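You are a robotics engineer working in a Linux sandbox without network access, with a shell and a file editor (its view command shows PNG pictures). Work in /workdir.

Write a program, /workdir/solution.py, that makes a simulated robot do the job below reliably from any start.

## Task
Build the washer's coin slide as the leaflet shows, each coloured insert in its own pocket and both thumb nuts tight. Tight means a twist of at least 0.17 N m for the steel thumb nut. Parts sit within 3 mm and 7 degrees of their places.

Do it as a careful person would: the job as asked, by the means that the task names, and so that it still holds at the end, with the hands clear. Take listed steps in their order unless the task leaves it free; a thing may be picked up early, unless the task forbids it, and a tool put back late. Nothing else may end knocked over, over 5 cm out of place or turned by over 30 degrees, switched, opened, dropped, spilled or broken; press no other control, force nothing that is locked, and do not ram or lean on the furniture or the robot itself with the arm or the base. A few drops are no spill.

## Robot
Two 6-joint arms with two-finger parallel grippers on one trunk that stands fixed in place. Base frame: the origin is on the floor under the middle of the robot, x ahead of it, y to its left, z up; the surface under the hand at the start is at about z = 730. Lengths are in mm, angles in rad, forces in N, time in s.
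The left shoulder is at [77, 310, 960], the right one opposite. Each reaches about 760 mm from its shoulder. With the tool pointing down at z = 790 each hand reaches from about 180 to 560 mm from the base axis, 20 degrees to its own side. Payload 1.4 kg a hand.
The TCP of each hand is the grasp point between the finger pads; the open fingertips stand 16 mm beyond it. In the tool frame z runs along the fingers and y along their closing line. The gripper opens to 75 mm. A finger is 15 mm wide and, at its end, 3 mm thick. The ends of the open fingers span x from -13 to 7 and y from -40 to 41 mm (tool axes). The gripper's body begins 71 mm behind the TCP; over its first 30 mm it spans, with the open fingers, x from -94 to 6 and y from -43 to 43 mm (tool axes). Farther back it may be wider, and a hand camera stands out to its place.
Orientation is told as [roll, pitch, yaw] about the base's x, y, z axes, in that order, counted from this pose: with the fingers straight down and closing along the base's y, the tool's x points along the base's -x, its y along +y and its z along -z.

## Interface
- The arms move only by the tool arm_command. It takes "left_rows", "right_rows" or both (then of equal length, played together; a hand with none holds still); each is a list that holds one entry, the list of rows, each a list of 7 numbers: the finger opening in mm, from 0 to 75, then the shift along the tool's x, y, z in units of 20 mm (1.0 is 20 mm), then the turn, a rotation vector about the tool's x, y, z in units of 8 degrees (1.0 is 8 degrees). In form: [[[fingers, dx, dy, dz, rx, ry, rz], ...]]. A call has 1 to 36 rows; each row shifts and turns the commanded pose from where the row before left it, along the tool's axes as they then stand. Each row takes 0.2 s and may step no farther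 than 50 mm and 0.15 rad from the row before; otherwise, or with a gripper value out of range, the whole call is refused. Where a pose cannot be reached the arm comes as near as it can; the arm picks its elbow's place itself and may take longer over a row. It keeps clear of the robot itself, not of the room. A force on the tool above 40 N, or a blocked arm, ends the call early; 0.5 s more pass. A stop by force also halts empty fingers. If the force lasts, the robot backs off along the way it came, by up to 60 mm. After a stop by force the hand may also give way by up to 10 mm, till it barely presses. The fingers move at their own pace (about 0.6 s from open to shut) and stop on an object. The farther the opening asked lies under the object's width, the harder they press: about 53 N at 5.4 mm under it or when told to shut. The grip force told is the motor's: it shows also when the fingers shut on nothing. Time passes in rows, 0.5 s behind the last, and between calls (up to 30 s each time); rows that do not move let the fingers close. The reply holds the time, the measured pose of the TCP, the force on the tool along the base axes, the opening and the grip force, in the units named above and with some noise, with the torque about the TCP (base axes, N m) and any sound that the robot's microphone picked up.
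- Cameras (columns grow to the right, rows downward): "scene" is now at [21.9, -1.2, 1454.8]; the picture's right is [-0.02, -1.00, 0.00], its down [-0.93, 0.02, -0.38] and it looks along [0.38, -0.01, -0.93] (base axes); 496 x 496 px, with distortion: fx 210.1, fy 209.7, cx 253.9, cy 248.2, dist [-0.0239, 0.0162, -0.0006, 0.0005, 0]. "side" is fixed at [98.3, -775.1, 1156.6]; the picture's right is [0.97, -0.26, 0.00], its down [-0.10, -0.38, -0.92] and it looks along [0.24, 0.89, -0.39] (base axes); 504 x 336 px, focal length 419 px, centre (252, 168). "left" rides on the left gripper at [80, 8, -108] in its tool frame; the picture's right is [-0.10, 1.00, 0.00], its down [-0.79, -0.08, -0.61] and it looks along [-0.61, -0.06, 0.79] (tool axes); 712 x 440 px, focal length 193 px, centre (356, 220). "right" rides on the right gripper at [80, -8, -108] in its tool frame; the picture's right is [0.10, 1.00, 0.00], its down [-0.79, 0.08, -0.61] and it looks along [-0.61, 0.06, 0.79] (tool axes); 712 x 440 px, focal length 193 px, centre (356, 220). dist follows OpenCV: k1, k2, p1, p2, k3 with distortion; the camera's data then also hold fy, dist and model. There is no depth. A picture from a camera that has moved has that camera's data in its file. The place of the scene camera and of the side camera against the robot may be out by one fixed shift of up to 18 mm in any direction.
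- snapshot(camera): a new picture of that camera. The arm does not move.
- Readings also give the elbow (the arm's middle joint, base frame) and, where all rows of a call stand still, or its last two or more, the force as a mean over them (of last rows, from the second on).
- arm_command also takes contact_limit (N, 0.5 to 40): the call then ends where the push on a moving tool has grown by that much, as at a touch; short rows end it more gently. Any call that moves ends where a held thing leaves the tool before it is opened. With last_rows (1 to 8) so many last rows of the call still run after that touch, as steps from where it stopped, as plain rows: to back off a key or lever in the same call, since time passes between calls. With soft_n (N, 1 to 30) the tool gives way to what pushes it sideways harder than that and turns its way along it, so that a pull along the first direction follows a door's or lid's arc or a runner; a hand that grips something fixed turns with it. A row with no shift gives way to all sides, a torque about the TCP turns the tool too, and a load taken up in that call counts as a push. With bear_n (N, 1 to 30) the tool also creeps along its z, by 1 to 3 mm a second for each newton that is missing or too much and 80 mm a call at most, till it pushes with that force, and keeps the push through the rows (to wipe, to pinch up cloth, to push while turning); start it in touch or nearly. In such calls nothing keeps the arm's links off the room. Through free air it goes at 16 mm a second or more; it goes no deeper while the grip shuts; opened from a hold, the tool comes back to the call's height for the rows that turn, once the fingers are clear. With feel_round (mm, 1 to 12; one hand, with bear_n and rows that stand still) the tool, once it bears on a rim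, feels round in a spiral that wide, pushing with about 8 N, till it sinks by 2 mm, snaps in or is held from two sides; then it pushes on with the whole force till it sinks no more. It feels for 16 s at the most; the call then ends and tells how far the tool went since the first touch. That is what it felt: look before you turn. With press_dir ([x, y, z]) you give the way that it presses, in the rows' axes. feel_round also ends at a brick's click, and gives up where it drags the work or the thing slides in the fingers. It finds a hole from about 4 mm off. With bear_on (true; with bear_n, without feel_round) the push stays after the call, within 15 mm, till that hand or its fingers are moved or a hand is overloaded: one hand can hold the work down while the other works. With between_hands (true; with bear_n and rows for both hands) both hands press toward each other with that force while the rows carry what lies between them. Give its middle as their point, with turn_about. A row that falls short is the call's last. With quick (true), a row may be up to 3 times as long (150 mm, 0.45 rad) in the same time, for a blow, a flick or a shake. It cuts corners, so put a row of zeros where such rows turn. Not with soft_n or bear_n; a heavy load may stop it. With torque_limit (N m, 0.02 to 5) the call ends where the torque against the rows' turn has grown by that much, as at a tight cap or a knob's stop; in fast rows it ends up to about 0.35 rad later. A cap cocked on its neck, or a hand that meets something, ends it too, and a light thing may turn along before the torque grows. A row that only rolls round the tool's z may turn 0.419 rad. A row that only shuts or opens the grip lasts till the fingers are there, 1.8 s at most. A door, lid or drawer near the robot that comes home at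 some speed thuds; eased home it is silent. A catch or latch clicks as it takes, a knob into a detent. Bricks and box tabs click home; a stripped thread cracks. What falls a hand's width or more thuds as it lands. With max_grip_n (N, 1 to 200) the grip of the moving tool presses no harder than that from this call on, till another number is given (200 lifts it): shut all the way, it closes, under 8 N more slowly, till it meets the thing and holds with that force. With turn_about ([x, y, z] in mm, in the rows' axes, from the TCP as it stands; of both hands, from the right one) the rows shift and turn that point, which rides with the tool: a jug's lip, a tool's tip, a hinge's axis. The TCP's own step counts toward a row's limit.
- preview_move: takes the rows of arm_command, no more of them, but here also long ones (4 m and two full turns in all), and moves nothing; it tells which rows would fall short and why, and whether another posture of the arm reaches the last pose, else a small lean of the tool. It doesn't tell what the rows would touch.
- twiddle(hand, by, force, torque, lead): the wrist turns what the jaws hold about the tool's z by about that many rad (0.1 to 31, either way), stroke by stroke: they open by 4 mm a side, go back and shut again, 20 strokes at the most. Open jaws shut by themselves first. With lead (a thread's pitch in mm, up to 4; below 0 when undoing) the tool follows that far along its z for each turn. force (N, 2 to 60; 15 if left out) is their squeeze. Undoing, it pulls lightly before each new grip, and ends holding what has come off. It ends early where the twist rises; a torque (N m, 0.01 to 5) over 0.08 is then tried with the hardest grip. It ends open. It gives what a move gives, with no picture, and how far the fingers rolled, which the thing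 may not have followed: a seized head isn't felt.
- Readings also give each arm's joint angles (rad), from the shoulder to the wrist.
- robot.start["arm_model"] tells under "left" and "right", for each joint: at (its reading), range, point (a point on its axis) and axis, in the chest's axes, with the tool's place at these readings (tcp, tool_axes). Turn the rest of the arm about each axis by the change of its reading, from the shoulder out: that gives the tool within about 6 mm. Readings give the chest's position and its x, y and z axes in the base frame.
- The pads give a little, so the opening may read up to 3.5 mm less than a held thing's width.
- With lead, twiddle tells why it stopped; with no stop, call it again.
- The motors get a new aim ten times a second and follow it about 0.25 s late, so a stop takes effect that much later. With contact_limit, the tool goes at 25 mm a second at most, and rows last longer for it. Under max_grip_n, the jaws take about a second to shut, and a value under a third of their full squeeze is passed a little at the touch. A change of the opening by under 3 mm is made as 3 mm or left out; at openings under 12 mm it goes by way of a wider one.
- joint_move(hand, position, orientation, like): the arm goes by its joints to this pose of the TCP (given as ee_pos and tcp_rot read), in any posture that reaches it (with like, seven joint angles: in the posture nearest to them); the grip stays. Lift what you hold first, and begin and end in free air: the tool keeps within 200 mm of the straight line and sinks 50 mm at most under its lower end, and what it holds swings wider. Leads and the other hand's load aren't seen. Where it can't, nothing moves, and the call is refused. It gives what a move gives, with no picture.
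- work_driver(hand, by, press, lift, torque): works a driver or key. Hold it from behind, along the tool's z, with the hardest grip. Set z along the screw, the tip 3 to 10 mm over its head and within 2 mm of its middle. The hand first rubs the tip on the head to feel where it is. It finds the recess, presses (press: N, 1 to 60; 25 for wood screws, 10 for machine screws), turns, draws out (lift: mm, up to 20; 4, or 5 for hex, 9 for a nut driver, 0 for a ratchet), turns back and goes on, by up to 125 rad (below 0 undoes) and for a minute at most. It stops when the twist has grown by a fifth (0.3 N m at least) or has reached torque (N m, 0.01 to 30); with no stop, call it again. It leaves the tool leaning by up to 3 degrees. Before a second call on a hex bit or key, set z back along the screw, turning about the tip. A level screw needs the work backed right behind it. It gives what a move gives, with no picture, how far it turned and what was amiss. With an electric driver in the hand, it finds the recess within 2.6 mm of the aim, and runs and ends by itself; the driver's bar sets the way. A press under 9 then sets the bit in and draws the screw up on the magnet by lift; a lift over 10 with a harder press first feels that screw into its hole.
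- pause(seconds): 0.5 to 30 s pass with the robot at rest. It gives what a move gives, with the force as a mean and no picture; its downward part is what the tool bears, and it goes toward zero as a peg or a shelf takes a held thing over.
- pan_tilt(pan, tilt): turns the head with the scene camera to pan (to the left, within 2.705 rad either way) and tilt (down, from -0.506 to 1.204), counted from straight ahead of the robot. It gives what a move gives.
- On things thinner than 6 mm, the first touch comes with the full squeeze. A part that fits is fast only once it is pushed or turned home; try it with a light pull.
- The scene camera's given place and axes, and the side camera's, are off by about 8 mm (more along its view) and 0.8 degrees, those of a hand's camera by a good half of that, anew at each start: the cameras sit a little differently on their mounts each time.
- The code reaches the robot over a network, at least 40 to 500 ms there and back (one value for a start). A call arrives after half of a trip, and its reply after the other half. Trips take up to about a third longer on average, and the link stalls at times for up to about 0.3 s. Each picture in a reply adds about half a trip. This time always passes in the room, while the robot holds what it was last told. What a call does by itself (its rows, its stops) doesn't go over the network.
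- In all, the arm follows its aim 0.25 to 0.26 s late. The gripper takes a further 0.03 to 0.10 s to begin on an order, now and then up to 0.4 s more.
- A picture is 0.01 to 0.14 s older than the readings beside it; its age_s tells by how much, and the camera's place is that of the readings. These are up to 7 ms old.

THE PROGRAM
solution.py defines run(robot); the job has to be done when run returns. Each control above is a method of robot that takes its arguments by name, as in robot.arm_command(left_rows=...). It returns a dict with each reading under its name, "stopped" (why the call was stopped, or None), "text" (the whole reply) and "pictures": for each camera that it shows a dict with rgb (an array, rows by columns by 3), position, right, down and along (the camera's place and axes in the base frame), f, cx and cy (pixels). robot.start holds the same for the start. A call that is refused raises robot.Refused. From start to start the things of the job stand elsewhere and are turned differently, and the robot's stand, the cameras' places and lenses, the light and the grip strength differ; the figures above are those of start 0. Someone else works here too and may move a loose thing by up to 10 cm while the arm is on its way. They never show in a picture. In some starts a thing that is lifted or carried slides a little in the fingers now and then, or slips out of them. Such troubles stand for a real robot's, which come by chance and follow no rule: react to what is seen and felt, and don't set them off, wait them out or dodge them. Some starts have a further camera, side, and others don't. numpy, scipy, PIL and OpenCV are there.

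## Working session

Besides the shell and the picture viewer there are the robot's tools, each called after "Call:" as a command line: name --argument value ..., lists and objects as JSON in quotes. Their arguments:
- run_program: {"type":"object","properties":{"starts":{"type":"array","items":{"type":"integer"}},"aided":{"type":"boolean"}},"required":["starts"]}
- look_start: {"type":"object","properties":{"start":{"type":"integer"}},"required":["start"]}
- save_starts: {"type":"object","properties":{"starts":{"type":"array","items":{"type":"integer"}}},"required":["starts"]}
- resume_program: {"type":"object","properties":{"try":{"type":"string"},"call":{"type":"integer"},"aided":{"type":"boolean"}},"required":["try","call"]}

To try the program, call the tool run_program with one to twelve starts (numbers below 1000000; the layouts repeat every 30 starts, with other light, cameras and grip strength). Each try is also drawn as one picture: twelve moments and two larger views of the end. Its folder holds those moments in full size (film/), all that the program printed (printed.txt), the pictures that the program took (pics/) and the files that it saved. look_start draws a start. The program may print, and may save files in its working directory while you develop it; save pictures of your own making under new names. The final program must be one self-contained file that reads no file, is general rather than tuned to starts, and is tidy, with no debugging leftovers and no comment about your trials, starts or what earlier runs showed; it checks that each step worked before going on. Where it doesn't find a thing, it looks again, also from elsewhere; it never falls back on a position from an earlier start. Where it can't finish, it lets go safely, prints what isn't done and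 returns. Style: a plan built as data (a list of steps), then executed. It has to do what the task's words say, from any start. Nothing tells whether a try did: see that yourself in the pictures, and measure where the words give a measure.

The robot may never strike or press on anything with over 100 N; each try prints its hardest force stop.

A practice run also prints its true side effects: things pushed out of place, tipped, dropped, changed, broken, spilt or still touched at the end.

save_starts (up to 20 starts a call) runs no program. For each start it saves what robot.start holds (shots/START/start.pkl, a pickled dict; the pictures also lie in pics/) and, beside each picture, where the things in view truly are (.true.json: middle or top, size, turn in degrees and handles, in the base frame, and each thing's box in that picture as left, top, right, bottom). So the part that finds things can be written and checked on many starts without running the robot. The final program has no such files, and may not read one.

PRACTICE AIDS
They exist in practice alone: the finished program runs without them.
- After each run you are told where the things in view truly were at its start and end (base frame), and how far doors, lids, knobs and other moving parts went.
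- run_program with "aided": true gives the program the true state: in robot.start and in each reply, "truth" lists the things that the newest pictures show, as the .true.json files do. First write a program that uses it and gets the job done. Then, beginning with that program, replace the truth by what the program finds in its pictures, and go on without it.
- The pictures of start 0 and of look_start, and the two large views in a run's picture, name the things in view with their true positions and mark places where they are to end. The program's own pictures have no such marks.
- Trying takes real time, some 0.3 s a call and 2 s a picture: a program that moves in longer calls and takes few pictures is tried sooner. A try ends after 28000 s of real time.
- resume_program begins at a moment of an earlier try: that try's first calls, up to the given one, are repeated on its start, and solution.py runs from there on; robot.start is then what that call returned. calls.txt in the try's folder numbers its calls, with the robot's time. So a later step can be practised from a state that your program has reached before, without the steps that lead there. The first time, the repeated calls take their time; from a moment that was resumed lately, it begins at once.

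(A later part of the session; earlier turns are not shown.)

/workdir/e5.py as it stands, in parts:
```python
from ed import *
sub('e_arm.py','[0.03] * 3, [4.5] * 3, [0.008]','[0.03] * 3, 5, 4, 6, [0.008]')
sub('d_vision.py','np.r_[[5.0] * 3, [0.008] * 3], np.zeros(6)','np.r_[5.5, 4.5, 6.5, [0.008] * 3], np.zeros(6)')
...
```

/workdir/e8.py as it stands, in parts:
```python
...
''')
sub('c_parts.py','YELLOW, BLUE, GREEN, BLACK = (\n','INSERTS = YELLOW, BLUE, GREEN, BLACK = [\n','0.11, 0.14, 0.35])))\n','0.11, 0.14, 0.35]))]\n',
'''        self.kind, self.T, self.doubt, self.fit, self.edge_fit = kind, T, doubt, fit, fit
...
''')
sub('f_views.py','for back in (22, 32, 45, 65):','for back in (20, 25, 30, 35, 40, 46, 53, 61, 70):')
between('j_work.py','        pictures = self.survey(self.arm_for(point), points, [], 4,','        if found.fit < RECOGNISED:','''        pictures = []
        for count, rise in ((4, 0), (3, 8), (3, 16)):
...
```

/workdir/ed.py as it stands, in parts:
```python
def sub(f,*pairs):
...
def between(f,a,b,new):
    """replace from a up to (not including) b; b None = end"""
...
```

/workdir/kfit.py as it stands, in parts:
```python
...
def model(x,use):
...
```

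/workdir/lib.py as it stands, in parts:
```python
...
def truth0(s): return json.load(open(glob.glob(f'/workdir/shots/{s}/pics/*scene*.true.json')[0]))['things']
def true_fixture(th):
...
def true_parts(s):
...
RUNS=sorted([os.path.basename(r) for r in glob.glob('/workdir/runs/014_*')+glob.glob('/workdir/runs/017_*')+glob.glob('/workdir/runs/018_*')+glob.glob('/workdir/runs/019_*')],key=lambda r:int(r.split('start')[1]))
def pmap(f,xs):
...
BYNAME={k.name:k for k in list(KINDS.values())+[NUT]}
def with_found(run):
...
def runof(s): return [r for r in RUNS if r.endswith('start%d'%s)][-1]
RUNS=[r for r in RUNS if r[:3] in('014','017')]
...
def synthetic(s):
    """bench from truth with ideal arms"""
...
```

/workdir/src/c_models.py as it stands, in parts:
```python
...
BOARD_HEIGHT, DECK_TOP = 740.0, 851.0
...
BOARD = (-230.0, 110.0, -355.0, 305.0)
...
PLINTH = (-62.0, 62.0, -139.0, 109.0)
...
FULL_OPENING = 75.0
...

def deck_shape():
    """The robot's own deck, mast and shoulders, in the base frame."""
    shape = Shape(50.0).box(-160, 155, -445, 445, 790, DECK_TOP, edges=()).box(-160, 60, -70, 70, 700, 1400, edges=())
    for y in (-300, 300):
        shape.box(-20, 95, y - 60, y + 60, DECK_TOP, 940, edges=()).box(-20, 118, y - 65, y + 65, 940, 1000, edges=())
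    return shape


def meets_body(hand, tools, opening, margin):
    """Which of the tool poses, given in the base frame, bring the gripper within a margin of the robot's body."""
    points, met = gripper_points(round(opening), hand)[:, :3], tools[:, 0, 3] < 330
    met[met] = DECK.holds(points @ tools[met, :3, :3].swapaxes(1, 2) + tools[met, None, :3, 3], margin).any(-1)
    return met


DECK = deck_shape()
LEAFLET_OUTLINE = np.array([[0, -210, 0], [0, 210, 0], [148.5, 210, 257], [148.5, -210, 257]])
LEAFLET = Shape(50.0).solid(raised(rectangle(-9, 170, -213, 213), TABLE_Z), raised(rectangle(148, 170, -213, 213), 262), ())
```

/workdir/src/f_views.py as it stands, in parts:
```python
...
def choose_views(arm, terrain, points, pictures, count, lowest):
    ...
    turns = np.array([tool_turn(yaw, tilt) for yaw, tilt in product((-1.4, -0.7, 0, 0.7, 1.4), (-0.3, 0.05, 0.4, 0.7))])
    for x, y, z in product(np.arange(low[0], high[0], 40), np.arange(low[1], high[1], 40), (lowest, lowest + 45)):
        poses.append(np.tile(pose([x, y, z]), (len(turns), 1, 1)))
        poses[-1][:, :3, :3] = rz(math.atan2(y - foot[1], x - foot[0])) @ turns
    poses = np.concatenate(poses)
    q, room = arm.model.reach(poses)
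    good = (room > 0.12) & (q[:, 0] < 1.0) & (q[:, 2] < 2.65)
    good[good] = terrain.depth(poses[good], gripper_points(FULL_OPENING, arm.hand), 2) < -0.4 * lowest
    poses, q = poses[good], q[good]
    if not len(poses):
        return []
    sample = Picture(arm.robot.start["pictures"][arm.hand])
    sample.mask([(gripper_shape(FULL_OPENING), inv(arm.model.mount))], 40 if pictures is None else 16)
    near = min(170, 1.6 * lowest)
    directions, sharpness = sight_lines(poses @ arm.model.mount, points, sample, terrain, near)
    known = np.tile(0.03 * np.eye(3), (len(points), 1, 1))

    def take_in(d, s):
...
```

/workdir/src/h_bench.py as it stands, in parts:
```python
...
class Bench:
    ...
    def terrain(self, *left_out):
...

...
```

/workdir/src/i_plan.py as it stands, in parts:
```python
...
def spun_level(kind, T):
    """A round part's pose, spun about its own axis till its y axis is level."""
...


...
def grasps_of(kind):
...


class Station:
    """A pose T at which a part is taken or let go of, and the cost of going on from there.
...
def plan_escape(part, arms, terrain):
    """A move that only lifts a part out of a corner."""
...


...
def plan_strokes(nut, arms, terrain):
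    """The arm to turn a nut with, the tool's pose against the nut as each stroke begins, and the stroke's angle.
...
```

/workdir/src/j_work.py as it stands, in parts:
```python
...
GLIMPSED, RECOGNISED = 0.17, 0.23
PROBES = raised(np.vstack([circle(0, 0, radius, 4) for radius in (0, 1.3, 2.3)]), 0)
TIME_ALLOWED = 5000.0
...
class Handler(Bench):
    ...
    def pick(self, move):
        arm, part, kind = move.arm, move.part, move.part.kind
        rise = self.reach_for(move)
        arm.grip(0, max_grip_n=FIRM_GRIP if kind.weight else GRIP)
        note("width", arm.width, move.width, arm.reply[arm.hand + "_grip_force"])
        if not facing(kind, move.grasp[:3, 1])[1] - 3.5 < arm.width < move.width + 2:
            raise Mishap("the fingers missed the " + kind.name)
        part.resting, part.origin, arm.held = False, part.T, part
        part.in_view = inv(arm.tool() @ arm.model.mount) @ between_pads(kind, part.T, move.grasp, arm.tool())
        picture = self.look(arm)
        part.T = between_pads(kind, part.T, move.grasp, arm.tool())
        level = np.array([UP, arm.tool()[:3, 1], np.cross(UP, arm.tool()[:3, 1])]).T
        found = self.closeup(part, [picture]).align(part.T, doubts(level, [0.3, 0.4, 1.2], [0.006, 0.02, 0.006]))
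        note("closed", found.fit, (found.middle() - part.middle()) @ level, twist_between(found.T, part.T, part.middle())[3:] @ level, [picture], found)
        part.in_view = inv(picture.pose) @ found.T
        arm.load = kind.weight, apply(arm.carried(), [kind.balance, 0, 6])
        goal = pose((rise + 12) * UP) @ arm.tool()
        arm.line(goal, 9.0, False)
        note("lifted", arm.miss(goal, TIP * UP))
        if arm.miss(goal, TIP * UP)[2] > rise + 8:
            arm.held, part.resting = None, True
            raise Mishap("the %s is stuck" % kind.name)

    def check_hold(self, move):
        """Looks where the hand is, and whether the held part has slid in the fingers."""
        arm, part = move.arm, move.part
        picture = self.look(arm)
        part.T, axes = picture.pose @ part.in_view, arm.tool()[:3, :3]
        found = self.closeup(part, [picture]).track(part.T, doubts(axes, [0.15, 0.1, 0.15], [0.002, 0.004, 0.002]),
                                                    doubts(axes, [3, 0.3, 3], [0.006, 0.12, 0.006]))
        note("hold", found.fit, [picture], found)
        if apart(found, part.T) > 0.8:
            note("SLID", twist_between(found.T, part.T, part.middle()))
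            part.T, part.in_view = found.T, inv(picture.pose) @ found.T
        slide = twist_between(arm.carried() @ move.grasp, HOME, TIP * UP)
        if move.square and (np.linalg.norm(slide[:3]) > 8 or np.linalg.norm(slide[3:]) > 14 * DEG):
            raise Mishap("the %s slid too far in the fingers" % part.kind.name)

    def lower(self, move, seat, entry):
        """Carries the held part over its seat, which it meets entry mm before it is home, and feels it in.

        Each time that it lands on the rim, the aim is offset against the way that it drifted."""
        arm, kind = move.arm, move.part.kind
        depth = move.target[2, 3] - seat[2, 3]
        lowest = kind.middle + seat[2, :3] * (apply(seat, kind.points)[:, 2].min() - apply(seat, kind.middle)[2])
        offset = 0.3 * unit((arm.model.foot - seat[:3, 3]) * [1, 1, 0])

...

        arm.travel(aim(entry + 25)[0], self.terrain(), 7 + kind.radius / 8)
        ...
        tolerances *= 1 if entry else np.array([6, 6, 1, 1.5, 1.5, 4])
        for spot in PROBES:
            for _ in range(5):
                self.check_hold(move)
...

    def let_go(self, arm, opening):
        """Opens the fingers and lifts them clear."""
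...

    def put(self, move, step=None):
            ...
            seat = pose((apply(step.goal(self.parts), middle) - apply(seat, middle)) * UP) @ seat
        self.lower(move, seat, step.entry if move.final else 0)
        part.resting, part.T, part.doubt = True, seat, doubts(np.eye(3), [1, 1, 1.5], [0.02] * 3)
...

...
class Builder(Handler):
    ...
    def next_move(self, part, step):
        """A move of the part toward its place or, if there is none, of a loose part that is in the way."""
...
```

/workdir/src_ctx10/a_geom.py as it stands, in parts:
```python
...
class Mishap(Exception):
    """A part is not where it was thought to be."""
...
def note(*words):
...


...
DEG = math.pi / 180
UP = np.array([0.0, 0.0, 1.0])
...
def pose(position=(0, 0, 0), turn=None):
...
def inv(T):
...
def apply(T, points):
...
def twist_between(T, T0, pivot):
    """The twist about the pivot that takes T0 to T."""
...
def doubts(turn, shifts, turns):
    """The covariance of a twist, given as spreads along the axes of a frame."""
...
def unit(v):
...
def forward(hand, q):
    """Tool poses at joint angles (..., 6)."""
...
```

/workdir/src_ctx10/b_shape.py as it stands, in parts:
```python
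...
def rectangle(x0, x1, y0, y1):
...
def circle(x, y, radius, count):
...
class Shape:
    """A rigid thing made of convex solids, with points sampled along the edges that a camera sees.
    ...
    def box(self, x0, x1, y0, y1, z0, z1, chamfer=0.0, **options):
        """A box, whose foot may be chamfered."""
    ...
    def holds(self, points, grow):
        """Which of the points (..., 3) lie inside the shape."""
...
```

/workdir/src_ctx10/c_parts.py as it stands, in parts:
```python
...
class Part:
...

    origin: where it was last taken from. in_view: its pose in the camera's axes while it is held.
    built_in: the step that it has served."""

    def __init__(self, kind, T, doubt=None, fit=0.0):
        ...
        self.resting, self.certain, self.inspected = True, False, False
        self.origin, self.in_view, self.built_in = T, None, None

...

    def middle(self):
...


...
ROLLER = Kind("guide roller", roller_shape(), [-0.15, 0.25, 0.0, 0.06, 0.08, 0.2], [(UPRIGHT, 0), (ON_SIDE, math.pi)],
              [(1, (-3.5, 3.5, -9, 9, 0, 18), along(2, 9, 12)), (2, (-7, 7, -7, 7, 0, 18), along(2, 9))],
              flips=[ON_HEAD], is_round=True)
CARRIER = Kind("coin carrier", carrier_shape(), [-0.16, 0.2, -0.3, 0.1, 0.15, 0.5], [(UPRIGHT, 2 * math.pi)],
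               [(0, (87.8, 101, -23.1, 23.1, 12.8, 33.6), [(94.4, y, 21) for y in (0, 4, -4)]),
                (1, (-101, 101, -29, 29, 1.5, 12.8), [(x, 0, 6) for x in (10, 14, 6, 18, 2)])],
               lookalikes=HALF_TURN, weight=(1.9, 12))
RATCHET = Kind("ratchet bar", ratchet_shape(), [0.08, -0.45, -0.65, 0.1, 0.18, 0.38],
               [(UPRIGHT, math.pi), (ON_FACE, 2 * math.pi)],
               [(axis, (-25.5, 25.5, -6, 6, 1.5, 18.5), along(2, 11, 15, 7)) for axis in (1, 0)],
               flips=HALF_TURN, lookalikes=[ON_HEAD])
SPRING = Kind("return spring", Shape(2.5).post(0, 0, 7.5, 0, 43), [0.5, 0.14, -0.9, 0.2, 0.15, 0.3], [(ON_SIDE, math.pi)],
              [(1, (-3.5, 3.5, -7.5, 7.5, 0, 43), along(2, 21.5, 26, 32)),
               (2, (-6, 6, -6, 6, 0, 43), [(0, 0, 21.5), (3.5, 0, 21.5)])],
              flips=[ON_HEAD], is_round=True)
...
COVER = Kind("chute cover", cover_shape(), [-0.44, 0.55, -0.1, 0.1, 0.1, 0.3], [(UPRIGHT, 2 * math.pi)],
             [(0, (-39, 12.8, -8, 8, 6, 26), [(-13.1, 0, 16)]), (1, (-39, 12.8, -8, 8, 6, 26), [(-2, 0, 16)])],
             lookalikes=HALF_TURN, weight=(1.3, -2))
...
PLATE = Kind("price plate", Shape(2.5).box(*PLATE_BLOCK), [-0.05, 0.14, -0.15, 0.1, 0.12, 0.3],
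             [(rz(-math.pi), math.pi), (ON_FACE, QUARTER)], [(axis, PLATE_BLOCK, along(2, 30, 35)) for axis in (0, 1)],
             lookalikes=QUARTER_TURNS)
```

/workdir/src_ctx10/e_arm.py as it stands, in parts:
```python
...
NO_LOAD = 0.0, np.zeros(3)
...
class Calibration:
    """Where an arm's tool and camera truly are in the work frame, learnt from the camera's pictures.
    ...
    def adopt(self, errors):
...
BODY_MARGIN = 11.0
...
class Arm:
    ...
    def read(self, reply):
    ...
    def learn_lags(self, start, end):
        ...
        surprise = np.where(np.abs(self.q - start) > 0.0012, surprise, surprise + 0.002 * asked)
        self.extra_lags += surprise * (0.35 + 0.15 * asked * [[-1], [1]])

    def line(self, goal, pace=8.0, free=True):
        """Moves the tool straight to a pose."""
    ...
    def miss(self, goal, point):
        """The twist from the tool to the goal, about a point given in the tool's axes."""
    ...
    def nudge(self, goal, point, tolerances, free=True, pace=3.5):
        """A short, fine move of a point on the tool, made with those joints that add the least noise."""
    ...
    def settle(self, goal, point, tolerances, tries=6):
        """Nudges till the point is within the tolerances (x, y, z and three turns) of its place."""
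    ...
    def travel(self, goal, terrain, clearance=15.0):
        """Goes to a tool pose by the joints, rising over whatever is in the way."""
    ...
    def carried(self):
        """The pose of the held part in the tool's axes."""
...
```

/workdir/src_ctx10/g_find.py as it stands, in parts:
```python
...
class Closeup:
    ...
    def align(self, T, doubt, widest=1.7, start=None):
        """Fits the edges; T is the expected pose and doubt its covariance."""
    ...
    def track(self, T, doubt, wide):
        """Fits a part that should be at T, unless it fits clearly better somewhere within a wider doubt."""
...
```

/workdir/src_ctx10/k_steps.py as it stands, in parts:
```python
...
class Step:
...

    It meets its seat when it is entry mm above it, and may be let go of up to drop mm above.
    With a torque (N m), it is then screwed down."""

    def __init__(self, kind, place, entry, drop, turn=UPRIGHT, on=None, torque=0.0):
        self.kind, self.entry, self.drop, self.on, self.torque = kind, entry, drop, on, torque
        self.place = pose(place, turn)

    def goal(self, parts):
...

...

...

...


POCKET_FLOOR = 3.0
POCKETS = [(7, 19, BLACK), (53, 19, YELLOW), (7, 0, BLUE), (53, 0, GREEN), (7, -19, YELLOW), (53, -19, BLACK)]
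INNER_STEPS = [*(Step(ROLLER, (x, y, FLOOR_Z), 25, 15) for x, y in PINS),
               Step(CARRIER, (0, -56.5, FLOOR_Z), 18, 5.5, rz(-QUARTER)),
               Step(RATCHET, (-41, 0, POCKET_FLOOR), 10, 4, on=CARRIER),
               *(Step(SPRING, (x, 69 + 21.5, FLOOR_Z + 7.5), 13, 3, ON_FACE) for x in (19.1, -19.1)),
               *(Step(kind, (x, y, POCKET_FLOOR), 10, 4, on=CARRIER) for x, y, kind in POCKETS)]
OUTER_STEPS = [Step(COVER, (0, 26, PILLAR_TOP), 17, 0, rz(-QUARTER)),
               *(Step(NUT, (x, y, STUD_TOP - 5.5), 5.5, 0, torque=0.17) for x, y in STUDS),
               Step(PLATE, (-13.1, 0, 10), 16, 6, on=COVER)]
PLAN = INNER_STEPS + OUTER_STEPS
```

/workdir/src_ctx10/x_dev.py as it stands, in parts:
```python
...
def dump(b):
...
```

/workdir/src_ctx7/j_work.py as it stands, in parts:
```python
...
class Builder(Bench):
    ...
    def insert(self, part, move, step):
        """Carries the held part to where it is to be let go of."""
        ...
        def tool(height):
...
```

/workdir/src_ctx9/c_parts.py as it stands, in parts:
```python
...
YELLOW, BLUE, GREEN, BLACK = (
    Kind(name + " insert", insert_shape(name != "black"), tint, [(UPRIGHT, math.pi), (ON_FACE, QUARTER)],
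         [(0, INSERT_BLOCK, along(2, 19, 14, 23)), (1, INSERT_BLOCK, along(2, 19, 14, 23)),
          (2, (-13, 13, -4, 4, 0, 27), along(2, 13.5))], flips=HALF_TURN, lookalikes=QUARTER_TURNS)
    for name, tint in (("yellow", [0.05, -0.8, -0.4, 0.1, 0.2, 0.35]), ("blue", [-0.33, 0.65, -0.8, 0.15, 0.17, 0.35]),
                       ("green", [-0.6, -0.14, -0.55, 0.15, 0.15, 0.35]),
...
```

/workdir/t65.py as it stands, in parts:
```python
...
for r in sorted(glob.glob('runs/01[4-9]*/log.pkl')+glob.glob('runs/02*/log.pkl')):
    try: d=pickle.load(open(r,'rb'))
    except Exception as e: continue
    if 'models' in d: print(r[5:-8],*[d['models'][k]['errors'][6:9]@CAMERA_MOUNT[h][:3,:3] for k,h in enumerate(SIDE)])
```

View /workdir/v/a.png

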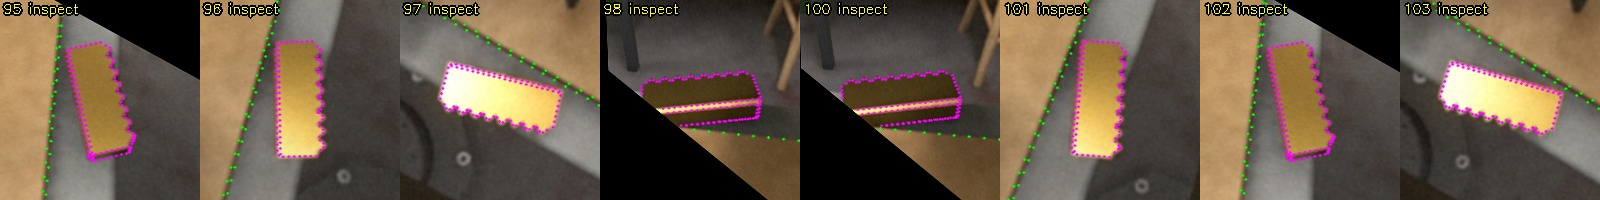

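```bash
cd /workdir && export OMP_NUM_THREADS=1 OPENBLAS_NUM_THREADS=1 && cat > /tmp/e.py <<'E'
import sys;sys.path.insert(0,'/workdir')
from ed import *
between('c_models.py','def deck_shape():','def meets_body','''def body_shape():
    """The robot's own deck, mast and shoulders, in the base frame."""
    shape = copy.deepcopy(DECK).box(-160, 60, -70, 70, 700, 1400, edges=())
    for y in (-300, 300):
        shape.box(-20, 95, y - 60, y + 60, DECK_TOP, 940, edges=()).box(-20, 118, y - 65, y + 65, 940, 1000, edges=())
    return shape


''')
sub('c_models.py','met[met] = DECK.holds(','met[met] = BODY.holds(','DECK = deck_shape()\n','''DECK = Shape(50.0).box(-160, 155, -445, 445, 790, DECK_TOP, edges=())
BODY = body_shape()
''')
sub('f_views.py','''    poses, q = poses[good], q[good]
''','''    good[good] = ~meets_body(arm.hand, forward(arm.hand, q[good]), FULL_OPENING, BODY_MARGIN + 6)
    poses, q = poses[good], q[good]
''')
sub('j_work.py','''        for spot in PROBES:
''','''        for spot in PROBES if entry else PROBES[:2]:
''','''        part.in_view = inv(picture.pose) @ found.T
        arm.load''','''        part.in_view = part.as_gripped = inv(picture.pose) @ found.T
        arm.load''',
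'''        part.T, axes = picture.pose @ part.in_view, arm.tool()[:3, :3]
        found = self.closeup(part, [picture]).track(part.T, doubts(axes, [0.15, 0.1, 0.15], [0.002, 0.004, 0.002]),
                                                    doubts(axes, [3, 0.3, 3], [0.006, 0.12, 0.006]))
''','''        part.T, axes = picture.pose @ part.in_view, arm.tool()[:3, :3]
        closeup, still = self.closeup(part, [picture]), doubts(axes, [0.15, 0.1, 0.15], [0.002, 0.004, 0.002])
        found = max(closeup.track(part.T, still, doubts(axes, [3, 0.3, 3], [0.006, 0.12, 0.006])),
                    closeup.align(picture.pose @ part.as_gripped, still), key=lambda p: p.fit)
''')
sub('c_parts.py','''    origin: where it was last taken from. in_view: its pose in the camera's axes while it is held.
    built_in: the step that it has served."""''','''    origin: where it was last taken from. built_in: the step that it has served.
    in_view, as_gripped: its pose in the camera's axes while it is held, now and at first."""''',
'''self.origin, self.in_view, self.built_in = T, None, None''','''self.origin, self.built_in, self.in_view, self.as_gripped = T, None, None, None''')
E
python /tmp/e.py; python t75.py; python t72.py 0 7 9 12 18 26 28;  awk '$1>=481 && $1<=500' runs/027_start39/notes.txt | grep -v "track\|hover" | cut -c1-170 | head -30;  awk '$1>=315 && $1<=335' runs/027_start39/notes.txt | cut -c1-170 | head -40; python tiles.py 027_start39 126 141
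```

```text
[[   0.28   -0.     -0.96 -241.2 ]
 [  -0.96    0.     -0.28 -283.59]
 [   0.      1.      0.     -3.95]
 [   0.      0.      0.      1.  ]] [array([ 196., -234.,  738.]), array([ 195., -234.,  735.])] [-0.01  0.    0.    0.01  0.01  0.04]
51.0 c1.1 [-0.13 -0.04 -0.99] [-0.95 -0.27  0.13] tip [-251.8 -286.6   -3.9] depth -1.4 room 0.51 margin 16 cam -11.7
51.0 c1.2 [-0.13 -0.04 -0.99] [-0.95 -0.27  0.13] tip [-255.6 -287.7   -3.9] depth -4.4 room 0.50 margin 15 cam -11.7
51.0 c0.9 [-0.13 -0.04 -0.99] [-0.95 -0.27  0.13] tip [-252.  -286.7   -5.9] depth 0.6 room 0.51 margin 14 cam -9.7
51.0 c1.1 [-0.13 -0.04 -0.99] [-0.95 -0.27  0.13] tip [-255.9 -287.8   -5.9] depth -2.4 room 0.49 margin 14 cam -9.7
51.0 c1.2 [-0.25 -0.07 -0.97] [-0.93 -0.27  0.26] tip [-255.6 -287.7   -3.9] depth -3.2 room 0.62 margin 24 cam -20.2
51.0 c0.9 [-0.25 -0.07 -0.97] [-0.93 -0.27  0.26] tip [-252.3 -286.8   -5.9] depth 2.5 room 0.64 margin 22 cam -18.2
51.0 c1.1 [-0.25 -0.07 -0.97] [-0.93 -0.27  0.26] tip [-256.1 -287.9   -5.9] depth -1.2 room 0.62 margin 22 cam -18.3
51.0 c1.0 [-0.25 -0.07 -0.97] [-0.93 -0.27  0.26] tip [-256.6 -288.    -7.8] depth 0.7 room 0.62 margin 20 cam -16.3
7 ratchet r [ 202. -232.] c15.3 m24 r0.63 HID regrasp | thumb n l [ 233. -106.] c0.5 m29 r0.57
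0 yellow  l [ 214. -183.] c1.4 m24 r0.77 | thumb n r [ 205. -261.] c8.4 m20 r0.65 regrasp
12 coin ca r [233.  47.] c0.3 m39 r0.95 | ratchet r [ 246. -288.] c1.2 m33 r0.35 | blue in r [ 227. -220.] c1.6 m21 r0.45 | green i r [ 181. -264.] c13.7 m12 r0.60 HID | chute c l [239. 268.] c0.4 m34 r0.64
18 coin ca r [247. -39.] c0.2 m35 r0.80 | green i r [ 187. -156.] c2.8 m21 r0.72 | black i r [ 229. -219.] c0.6 m30 r0.50 | chute c l [237. 182.] c0.3 m27 r0.59
9 guide r l [211. 104.] c0.7 m23 r0.56 | coin ca r [263. -45.] c0.2 m39 r0.90 | ratchet r [ 211. -114.] c3.5 m25 r0.45 | blue in r [ 180. -222.] c7.3 m21 r0.76 regrasp | yellow  r [ 206. -357.] c2.2 m32 r0.72 | black i l [202.  32.] c4.1 m36 r0.77 regrasp | chute c l [261. 252.] c0.7 m30 r0.26
28 yellow  r [ 252. -198.] c0.7 m99 r0.45 | yellow  l [261. -73.] c0.7 m32 r0.68 | black i r [ 192. -144.] c4.4 m24 r0.54 regrasp | chute c l [259. 342.] c0.3 m34 r0.48
26 guide r l [216.  19.] c0.7 m27 r0.80 | ratchet r [ 261. -308.] c1.6 m99 r0.42 | return  l [193. 202.] c14.3 m30 r0.65 HID regrasp | blue in r [ 210. -247.] c4.6 m26 r0.50 | black i r [213. -49.] c1.9 m99 r0.86
481 inspect blue insert 0.47 0.54 lead 54.27 [-0.24 -0.13 0.01] [-0.00 -0.00 1.00] [0.00 -0.00 1.00] #185(0.59) #186(0.66) #187(0.61) #188(0.60) T[1 0 -0.5] tilt0
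481 MOVE blue insert right [-245 -204 3] False True 7.60 26.00 [0.50 0.00 -0.87] [0.50 0.00 -0.87]
484 refit blue insert 0.50 [-0.56 -0.09 0.00] #189(0.51) T[1 0 -0.5] tilt0
484 over [-4.6 -10.7 -46.9|0.2 1.4 -9.7]
489 refit blue insert 0.57 [0.50 -0.04 0.11] #190(0.54) T[1 0 -0.6] tilt0
489 at [-2.7 0.0 1.0|0.0 1.3 0.1]
491 refit blue insert 0.58 [-0.00 0.07 0.10] #191(0.55) T[1 0 -0.7] tilt0
491 at [1.4 0.4 -0.9|0.2 0.2 -0.1]
492 width 25.10 26.00 33.30
493 closed 0.46 [0.01 0.00 0.02] [-0.00 0.00 -0.00] #192(0.56) T[1 0 0.3] tilt0
494 lifted [-1.1 -0.1 -1.4|0.0 -0.2 0.0]
496 hold 0.42 #193(0.63) T[1 -0 -0.4] tilt1
496 arrive [-3.4 -1.7 0.2|-0.2 0.3 -0.8]
498 hold 0.41 #194(0.57) T[1 -1 0.2] tilt1
500 hold 0.41 #195(0.57) T[1 -1 0.3] tilt1
500 down [-0.3 -1.0 0.2|-0.2 0.1 -0.0] [-0.28 -0.10 0.00]
315 lifted [1.8 1.7 -0.1|0.2 -0.2 0.1]
317   track 0.36 0.37 [-0.1 -0.2 0.2|-0.3 0.0 -0.1]
317 hold 0.36 #129(0.59) T[1 -1 -0.7] tilt1
317 arrive [-1.1 0.8 -1.2|0.0 0.2 0.8]
319   track 0.43 0.42 [-0.1 -0.5 0.4|-0.3 -0.0 -0.0]
319 hold 0.43 #130(0.60) T[1 -1 -0.9] tilt2
319 hover [-2.4 -2.5 -9.4|-0.5 0.6 0.1]
323   track 0.43 0.43 [-0.1 -0.7 0.5|-0.2 0.0 -0.0]
323 hold 0.43 #131(0.60) T[1 -1 -0.9] tilt2
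323 hover [-2.4 -2.7 -9.4|-0.3 0.3 0.3]
327   track 0.42 0.43 [-0.0 -0.6 0.4|-0.0 -0.0 -0.0]
327 hold 0.42 #132(0.60) T[2 -1 -0.9] tilt2
327 hover [-2.6 -3.0 -9.4|0.0 -0.1 0.5]
331   track 0.10 0.41 [-0.1 0.6 -0.6|19.3 0.2 -0.3]
331 hold 0.41 #133(0.58) T[1 -1 -0.6] tilt21
331 SLID [-0.1 0.6 -0.6|19.3 0.2 -0.3]
331 MISHAP the return spring slid too far in the fingers
332 REST 0.32 [-135 -128 7]
334   track 0.43 0.44 [-0.2 0.2 0.7|1.0 1.0 -0.0]
334 hold 0.43 #134(0.52) T[0 -1 -0.6] tilt4
334 arrive [1.0 1.2 4.7|0.7 -0.7 1.3]
```

View /workdir/v/a.png

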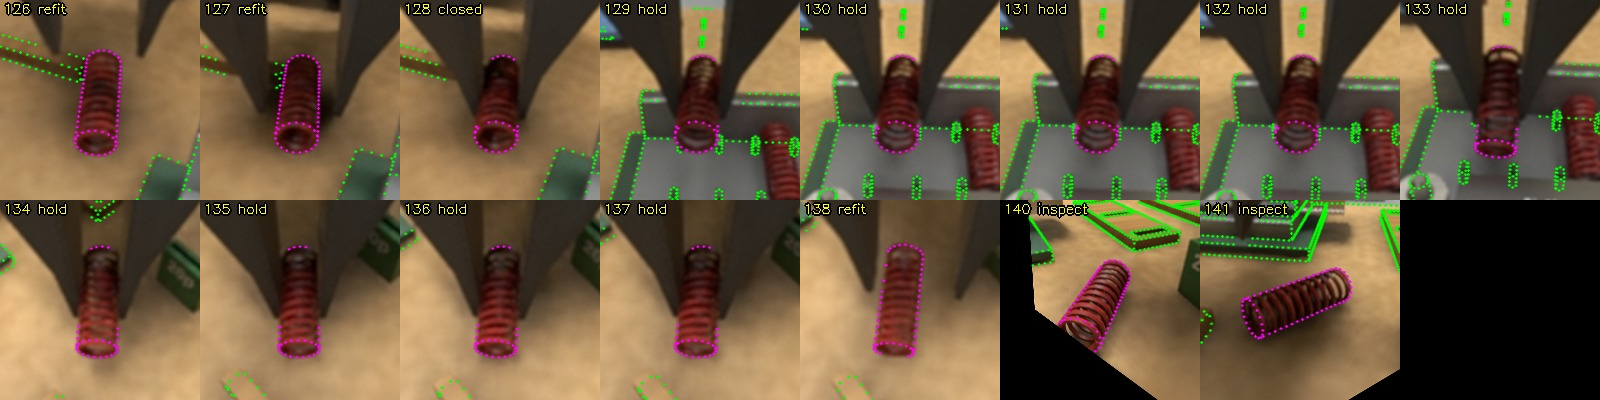

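```bash
cd /workdir && export OMP_NUM_THREADS=1 OPENBLAS_NUM_THREADS=1 && cat > /tmp/e.py <<'E'
import sys;sys.path.insert(0,'/workdir')
from ed import *
between('j_work.py','    def lower(self, move, seat, entry):','    def let_go(','''    def lower(self, move, seat, rims):
        """Carries the held part over its seat, and feels it in past the rims that it meets at the given heights.

        Each time that it lands on a rim, the aim is offset against the way that it drifted."""
        arm, kind = move.arm, move.part.kind
        depth = move.target[2, 3] - seat[2, 3]
        lowest = kind.middle + seat[2, :3] * (apply(seat, kind.points)[:, 2].min() - apply(seat, kind.middle)[2])
        offset = 0.3 * unit((arm.model.foot - seat[:3, 3]) * [1, 1, 0])
        tolerances = np.r_[0.5, 0.5, 1.5, 0.02, 0.02, min(0.02, 0.8 / kind.radius)]
        tolerances *= 1 if move.final else np.array([6, 6, 1, 1.5, 1.5, 4])

        def aim(height):
            return pose(offset + height * UP) @ seat @ inv(arm.carried()), apply(arm.carried(), lowest)

        def hover(height):
            for _ in range(5):
                self.check_hold(move)
                note("hover", arm.miss(*aim(height)))
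                if np.abs(arm.miss(*aim(height)) / tolerances).max() < 1.3:
                    break
                arm.settle(*aim(height), tolerances, 3)

        arm.travel(aim(rims[0] + 25)[0], self.terrain(), 7 + kind.radius / 8)
        self.check_hold(move)
        note("arrive", arm.miss(*aim(rims[0] + 25)))
        arm.line(aim(rims[0] + 6)[0], 6.0)
        hover(rims[0] + 4)
        for rim in rims:
            for spot in PROBES:
                arm.nudge(*aim(max(rim - 7, depth - 1.5)), tolerances, False, 1.5)
                self.check_hold(move)
                landing = offset - arm.miss(*aim(rim))[:3]
                note("down", np.r_[landing, -arm.miss(*aim(rim))[3:]], offset)
                if not move.final or landing[2] < -min(3, rim - depth - 1):
                    break
                offset = np.clip(offset + 0.45 * (spot - landing), -3.5, 3.5) * [1, 1, 0]
                arm.nudge(*aim(rim + 4), tolerances, False)
                hover(rim + 4)
            else:
                raise Mishap("the %s did not go in" % kind.name)
        if rims[-1] - 7 > depth or kind.weight or landing[2] > 2.5:
            arm.load = NO_LOAD
            arm.line(aim(depth - 1)[0], 5.0, False)
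            self.check_hold(move)
            note("seated", arm.miss(*aim(depth)))

''')
sub('j_work.py','step.entry if move.final else 0','step.rims if move.final else [0]','for radius in (0, 1.3, 2.3)','for radius in (0, 1.6, 2.8)')
sub('k_steps.py','''    It meets its seat when it is entry mm above it, and may be let go of up to drop mm above.''','''    On its way in it passes rims, at these heights above its seat; it may be let go of up to drop mm above.''',
'place, entry, drop,','place, rims, drop,','self.entry, self.drop, self.on, self.torque = kind, entry,','self.rims, self.drop, self.on, self.torque = kind, rims,',
'FLOOR_Z), 25, 15)','FLOOR_Z), [25], 15)','FLOOR_Z), 18, 5.5,','FLOOR_Z), [18, 9], 5.5,','(-41, 0, POCKET_FLOOR), 10,','(-41, 0, POCKET_FLOOR), [10],','7.5), 13, 3,','7.5), [26, 13], 3,',
'(x, y, POCKET_FLOOR), 10,','(x, y, POCKET_FLOOR), [10],','PILLAR_TOP), 17, 0,','PILLAR_TOP), [17], 0,','5.5), 5.5, 0,','5.5), [5.5], 0,','10), 16, 6,','10), [16], 6,')
sub('e_arm.py','''        self.extra_lags += surprise * (0.35 + 0.15 * asked * [[-1], [1]])''','''        self.extra_lags = np.clip(self.extra_lags + surprise * (0.35 + 0.15 * asked * [[-1], [1]]), -0.025, 0.025)''')
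E
python /tmp/e.py; cat > t76.py <<'E'
from lib import *
Bs=np.array([[*true_fixture(truth0(s))[:2,3],math.degrees(math.atan2(*true_fixture(truth0(s))[1::-1,0]))] for s in range(30)]);print(Bs.min(0),Bs.max(0),np.sort(Bs[:,0]).round())
im=np.full((900,1500,3),255,'u1')
def px(x,y): return int(750-y*1.6),int(330-x*1.6)
cv2.rectangle(im,px(BOARD[0],BOARD[2]),px(BOARD[1],BOARD[3]),(0,0,0));cv2.rectangle(im,px(PLINTH[0],PLINTH[2]),px(PLINTH[1],PLINTH[3]),(0,120,0));cv2.line(im,px(-257,-460),px(-257,460),(150,150,150))
col={ROLLER:(120,120,120),SPRING:(0,0,255),RATCHET:(0,140,200),YELLOW:(0,200,200),BLUE:(255,0,0),GREEN:(0,180,0),BLACK:(0,0,0),COVER:(255,150,0),CARRIER:(200,0,200),PLATE:(200,200,0)}
for s in range(30):
    for k,c,yaw,tl in true_parts(s):
        cv2.circle(im,px(*c[:2]),5,col[k],-1 if (tl<10 or k is SPRING) else 1)
cv2.imwrite('v/a.png',im)
for r in glob.glob('runs/027*'):
    d=pickle.load(open(r+'/log.pkl','rb'));L=np.array([m['cs'][-1]-m['q'] for m in d['moves'] if m['ok']]);print(np.percentile(L,[1,25,75,99],0).T.round(3)*1000)
E
python t76.py
```

```text
[393.85 -84.02  -6.  ] [578.48 187.98   7.  ] [394. 398. 417. 419. 420. 428. 432. 457. 460. 465. 480. 480. 498. 499. 520. 523. 530. 530. 537. 541. 549. 550. 552. 555. 557. 560. 567. 568. 573. 578.]
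[[-15.  -5.   8.  15.]
 [-54. -22.  23.  43.]
 [-26.  -8.  10.  20.]
 [-19.  -9.   5.  22.]
 [-38. -10.   9.  19.]
 [-18. -12.  11.  19.]]
[[-12.  -7.   9.  14.]
 [-52. -18.  22.  34.]
 [-30.  -9.   6.  17.]
 [-16.  -3.   5.  16.]
 [-47.  -9.   4.  18.]
 [-18. -10.  11.  21.]]
[[-13.  -1.   1.  14.]
 [-55. -23.  23.  70.]
 [-30.  -8.  10.  24.]
 [-26.  -8.   3.  19.]
 [-36. -10.   9.  25.]
 [-19. -11.  11.  19.]]
[[-17.  -1.   1.  14.]
 [-65. -26.  24.  41.]
 [-27. -10.   9.  25.]
 [-25.  -9.   4.  16.]
 [-57. -14.   3.  19.]
 [-18.  -9.  10.  18.]]
```

View /workdir/v/a.png

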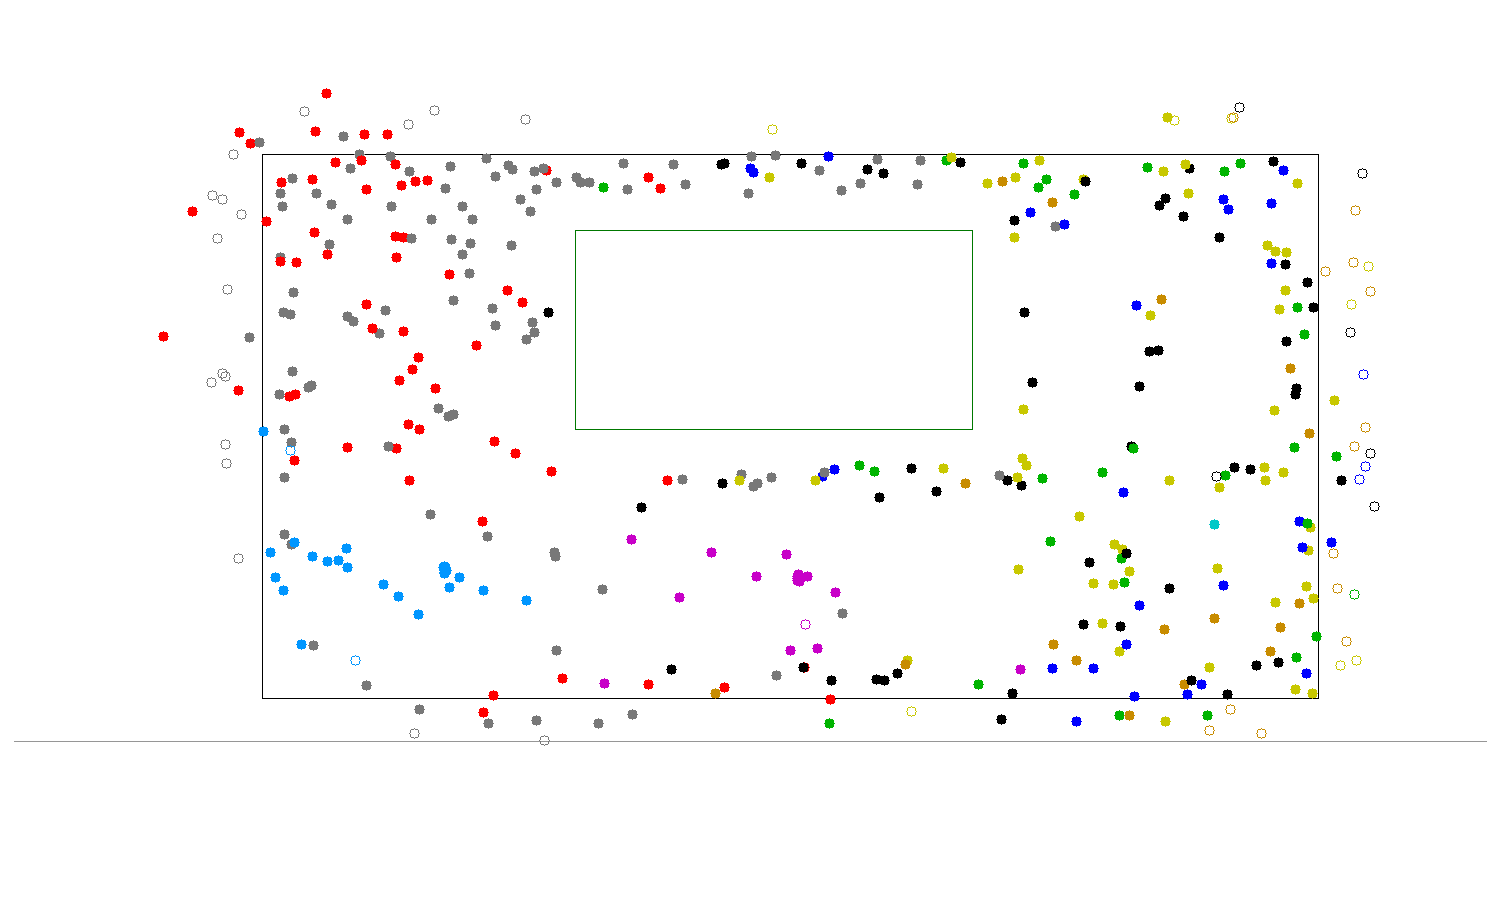

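```bash
cd /workdir && export OMP_NUM_THREADS=1 OPENBLAS_NUM_THREADS=1 && cat > t77.py <<'E'
from lib import *
if not os.path.exists('cals.pkl'):
    C=[]
    for r in sorted(glob.glob('runs/02[3-7]*/log.pkl')):
        d=pickle.load(open(r,'rb'));s=int(r.split('start')[1].split('/')[0])%30;B=true_fixture(truth0(s))
        if len(d['models'][0]['sightings'])>5: C.append([(B@m['base'],m['errors']) for m in d['models']])
    pickle.dump(C,open('cals.pkl','wb'))
C=pickle.load(open('cals.pkl','rb'))
def bench(s,k):
    b=with_found(runof(s)) if any(r.endswith('start%d'%s) for r in RUNS) else synthetic(s);b.__class__=Builder;B=true_fixture(truth0(s))
    for a,(D,e) in zip(b.arms,C[k%len(C)]):
        a.model=Calibration(a.hand,B);e=e.copy();e[:6]=twist_between(inv(B)@D,inv(B),a.model.foot);a.model.adopt(e)
    b.base=pose(sum(a.model.errors[:3] for a in b.arms)*[1/3,1/2,0])@inv(B)
    return b
def go(x):
    s,k=x;b=bench(s,k);out=[];t=time.time()
    for st in PLAN:
        c=[p for p in b.parts if p.kind is st.kind and not p.built_in]
        if not c: continue
        p=max(c,key=lambda p:abs(p.T[2,2]));txt='%s %s'%(st.kind.name,p.middle().round());flag=False
        for n in range(5):
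            try: m=b.next_move(p,st)
            except Mishap: txt+=' NONE';flag=True;break
            txt+=' %.0f'%m.cost+('(aside %s)'%m.part.kind.name if m.part is not p else '')+' ESC'*(not m.square)
            flag|=m.cost>10 or not m.square
            m.part.T=m.target
            if m.final or not m.square: break
        p.T=st.goal(b.parts);p.built_in=st
        if st.torque:
            try:
                a=plan_strokes(p,b.arms,b.terrain(p))[2]/DEG
                if a<100: out.append('stroke %.0f'%a)
            except Unfinished: out.append('NO STROKE')
        if flag: out.append(txt)
    print(s,k,'%.0fs'%(time.time()-t),' | '.join(out),flush=True)
if __name__=='__main__':
    print(len(C),np.std([e[12:18] for c in C for _,e in c],0))
    for k in BYNAME.values(): g=grasps_of(k)
    pmap(go,[(s,s+7*k) for s in ([int(x) for x in sys.argv[1:]] or range(30)) for k in range(3)])
E
time python t77.py
```

```text
Traceback (most recent call last):
  File "/workdir/t77.py", line 5, in <module>
    d=pickle.load(open(r,'rb'));s=int(r.split('start')[1].split('/')[0])%30;B=true_fixture(truth0(s))
EOFError: Ran out of input

real	0m0.575s
user	0m0.445s
sys	0m0.122s
```

```bash
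cd /workdir && export OMP_NUM_THREADS=1 OPENBLAS_NUM_THREADS=1 && sed -i "s/^        d=pickle.load(open(r,'rb'));s=int/        if os.path.getsize(r)==0: continue\n        d=pickle.load(open(r,'rb'));s=int/" t77.py && time python t77.py; df -h /workdir | tail -1
```

```text
/dev/vda        252G  6.6G   75G   9% /Traceback (most recent call last):
  File "/workdir/t77.py", line 6, in <module>
    d=pickle.load(open(r,'rb'));s=int(r.split('start')[1].split('/')[0])%30;B=true_fixture(truth0(s))
EOFError: Ran out of input

real	0m0.538s
user	0m0.434s
sys	0m0.094s
```

```bash
cd /workdir && export OMP_NUM_THREADS=1 OPENBLAS_NUM_THREADS=1 && ls -la runs/02[3-7]*/log.pkl | awk '{print $5,$9}' | head -30; python - <<'E'
s=open('t77.py').read()
s=s.replace("        if os.path.getsize(r)==0: continue\n        d=pickle.load(open(r,'rb'));s=int","        try: d=pickle.load(open(r,'rb'))\n        except EOFError: continue\n        s=int")
open('t77.py','w').write(s)
E
time python t77.py
```

```text
48459579 runs/023_start31/log.pkl
43914720 runs/023_start35/log.pkl
98873469 runs/024_start18/log.pkl
54631357 runs/024_start22/log.pkl
62852856 runs/024_start24/log.pkl
5561306 runs/025_start16/log.pkl
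7985005 runs/025_start30/log.pkl
6233325 runs/025_start34/log.pkl
5533962 runs/025_start41/log.pkl
6163502 runs/025_start54/log.pkl
5645769 runs/025_start58/log.pkl
46450596 runs/026_start16/log.pkl
41629123 runs/026_start18/log.pkl
54569747 runs/026_start28/log.pkl
28716603 runs/026_start9/log.pkl
18946051 runs/027_start37/log.pkl
47957702 runs/027_start39/log.pkl
36963962 runs/027_start42/log.pkl
55581222 runs/027_start56/log.pkl
17 [0.01 0.01 0.01 0.04 0.02 0.03]
0 0 26s black insert [ 139. -307.    3.] 0 ESC | thumb nut [-247. -338.    2.] 11 1
0 7 26s black insert [ 139. -307.    3.] 0 ESC
0 14 26s black insert [ 139. -307.    3.] 0 ESC
1 1 32s 
1 8 36s 
2 2 4s 
1 15 37s 
2 9 4s 
2 16 4s 
3 3 4s black insert [104.  18.  14.] 3 ESC | stroke 80
3 10 4s black insert [104.  18.  14.] 2 ESC | stroke 80
3 17 4s black insert [104.  18.  14.] 2 ESC | stroke 80
4 4 25s stroke 80
4 11 25s black insert [ 100. -381.   -6.] 11 2 | stroke 80
5 5 24s black insert [ -95. -369.    4.] 0 ESC | stroke 80
4 18 26s black insert [ 100. -381.   -6.] 11 2 | stroke 80
5 12 27s black insert [ -95. -369.    4.] 0 ESC | stroke 95
5 19 28s black insert [ -95. -369.    4.] 0 ESC
6 6 7s stroke 75
6 13 25s stroke 75
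6 20 25s stroke 75
7 7 21s ratchet bar [-251. -286.   -4.] 13 3
7 14 21s ratchet bar [-251. -286.   -4.] 13 3
7 21 17s ratchet bar [-251. -286.   -4.] 17 3
8 8 14s stroke 95
8 15 10s 
8 22 9s 
9 9 24s 
9 16 29s 
10 10 3s 
10 17 3s 
10 24 3s 
11 11 11s 
9 23 30s blue insert [-245. -204.    3.] 13 1
11 18 11s 
11 25 11s 
12 12 18s 
12 19 19s 
13 13 10s stroke 90
12 26 19s 
13 20 10s stroke 90
14 14 3s yellow insert [ 133. -303.   -6.] NONE
13 27 10s stroke 90
14 21 7s 
14 28 7s 
15 15 3s 
15 22 3s 
15 29 3s 
16 16 6s 
16 23 6s 
16 30 6s 
17 17 16s 
17 24 16s 
17 31 16s 
18 18 16s ratchet bar [  24. -388.    0.] 10 3
18 25 18s 
18 32 17s ratchet bar [  24. -388.    0.] 12 7 3
19 19 7s 
19 26 6s 
19 33 6s 
20 20 3s 
20 27 3s 
20 34 3s 
21 21 18s ratchet bar [ -61. -384.    0.] 11 3
21 28 20s ratchet bar [ -61. -384.    0.] 12 4
22 22 7s black insert [ 105. -131.   14.] 6 ESC
22 29 7s black insert [ 105. -131.   14.] 11 ESC
21 35 21s ratchet bar [ -61. -384.    0.] 12 3
22 36 7s coin carrier [-131.   74.   24.] 11 1 | black insert [ 105. -131.   14.] 9 ESC
23 23 18s 
23 30 18s 
23 37 19s 
24 24 35s 
24 31 31s 
25 25 7s 
25 32 7s 
24 38 30s 
25 39 6s 
Still running in the background as job /tmp/bash_jobs.1000/a043fa523944 (pid 6470).
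```

```bash
cd /workdir && tail -13 /tmp/bash_jobs.1000/a043fa523944/stdout; export OMP_NUM_THREADS=1 OPENBLAS_NUM_THREADS=1; cat > t78.py <<'E'
from t77 import *
print(RUNS)
for s,k,kind,xy in ((14,14,YELLOW,(133,-303)),(0,0,BLACK,(139,-307)),(5,5,BLACK,(-95,-369)),(3,3,BLACK,(104,18))):
    b=bench(s,k);p=min((p for p in b.parts if p.kind is kind),key=lambda p:np.linalg.norm(p.middle()[:2]-xy))
    print(s,kind.name,'W',p.middle().round(),'base',apply(inv(b.base),p.middle()).round(),'\n',p.T[:3,:3].round(2),'leaflet',b.obstacles[0][1][:3,3].round(), 'near',[(q.kind.name,(q.middle()-p.middle()).round()) for q in b.parts if q is not p and np.linalg.norm(q.middle()-p.middle())<80])
    terr=b.terrain(p);g=grasps_of(kind);st=Station(g,spun_level(kind,p.T),b.arms,terr);print('  square',np.sort(st.costs.ravel())[:3],'esc',plan_escape(p,b.arms,terr).cost,[x for x in true_parts(s) if np.linalg.norm(x[1]-p.middle())<10])
E
python t78.py
```

```text
25 39 6s 
26 26 39s return spring [-239.  167.   -3.] 14 1
26 33 40s return spring [-239.  167.   -3.] 14 1
27 27 4s 
27 34 4s 
27 41 4s 
28 28 19s 
26 40 44s return spring [-239.  167.   -3.] 14 1
28 35 18s 
28 42 19s 
29 29 16s 
29 36 15s 
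29 43 15s 
['017_start0', '014_start1', '017_start2', '014_start3', '017_start4', '014_start5', '017_start6', '017_start7', '014_start8', '017_start9', '017_start10', '017_start11', '017_start12', '017_start13', '017_start14', '017_start15']
14 yellow insert W [ 133. -303.   -6.] base [ 660. -210.  734.] 
 [[ 0.2  -0.    0.98]
 [ 0.98 -0.   -0.2 ]
 [ 0.    1.    0.  ]] leaflet [172. -15.   0.] near []
  square [inf inf inf] esc inf [(<lib.Kind object at 0x7f63e4c9cd60>, array([ 132.42, -300.86,   -6.  ]), 1.3788101090755203, 90)]
0 black insert W [ 139. -307.    3.] base [ 585. -274.  743.] 
 [[-0.   -0.2   0.98]
 [ 0.    0.98  0.2 ]
 [-1.    0.   -0.  ]] leaflet [166. -32.   0.] near []
  square [0.09 0.09 0.09] esc 0.218062363458438 [(<lib.Kind object at 0x7f63e498c8d0>, array([ 139.28, -306.1 ,    3.  ]), -2.9321531433504733, 90)]
5 black insert W [ -95. -369.    4.] base [ 441. -282.  744.] 
 [[-0.   -0.03  1.  ]
 [ 0.01  1.    0.03]
 [-1.    0.01 -0.  ]] leaflet [168.  -8.   0.] near [('yellow insert', array([44., 42.,  9.]))]
  square [0. 0. 0.] esc 0.014091157365840656 [(<lib.Kind object at 0x7f63e498c8d0>, array([ -94.02, -369.38,    3.  ]), 3.1764992386296798, 0)]
3 black insert W [104.  18.  14.] base [642.  14. 754.] 
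 [[-0.15 -0.99 -0.  ]
 [ 0.99 -0.15 -0.  ]
 [ 0.   -0.    1.  ]] leaflet [154.  -7.   0.] near []
  square [inf inf inf] esc 2.650890088877323 [(<lib.Kind object at 0x7f63e498c8d0>, array([103.59,  17.75,  13.  ]), 1.7278759594743862, 0)]
```

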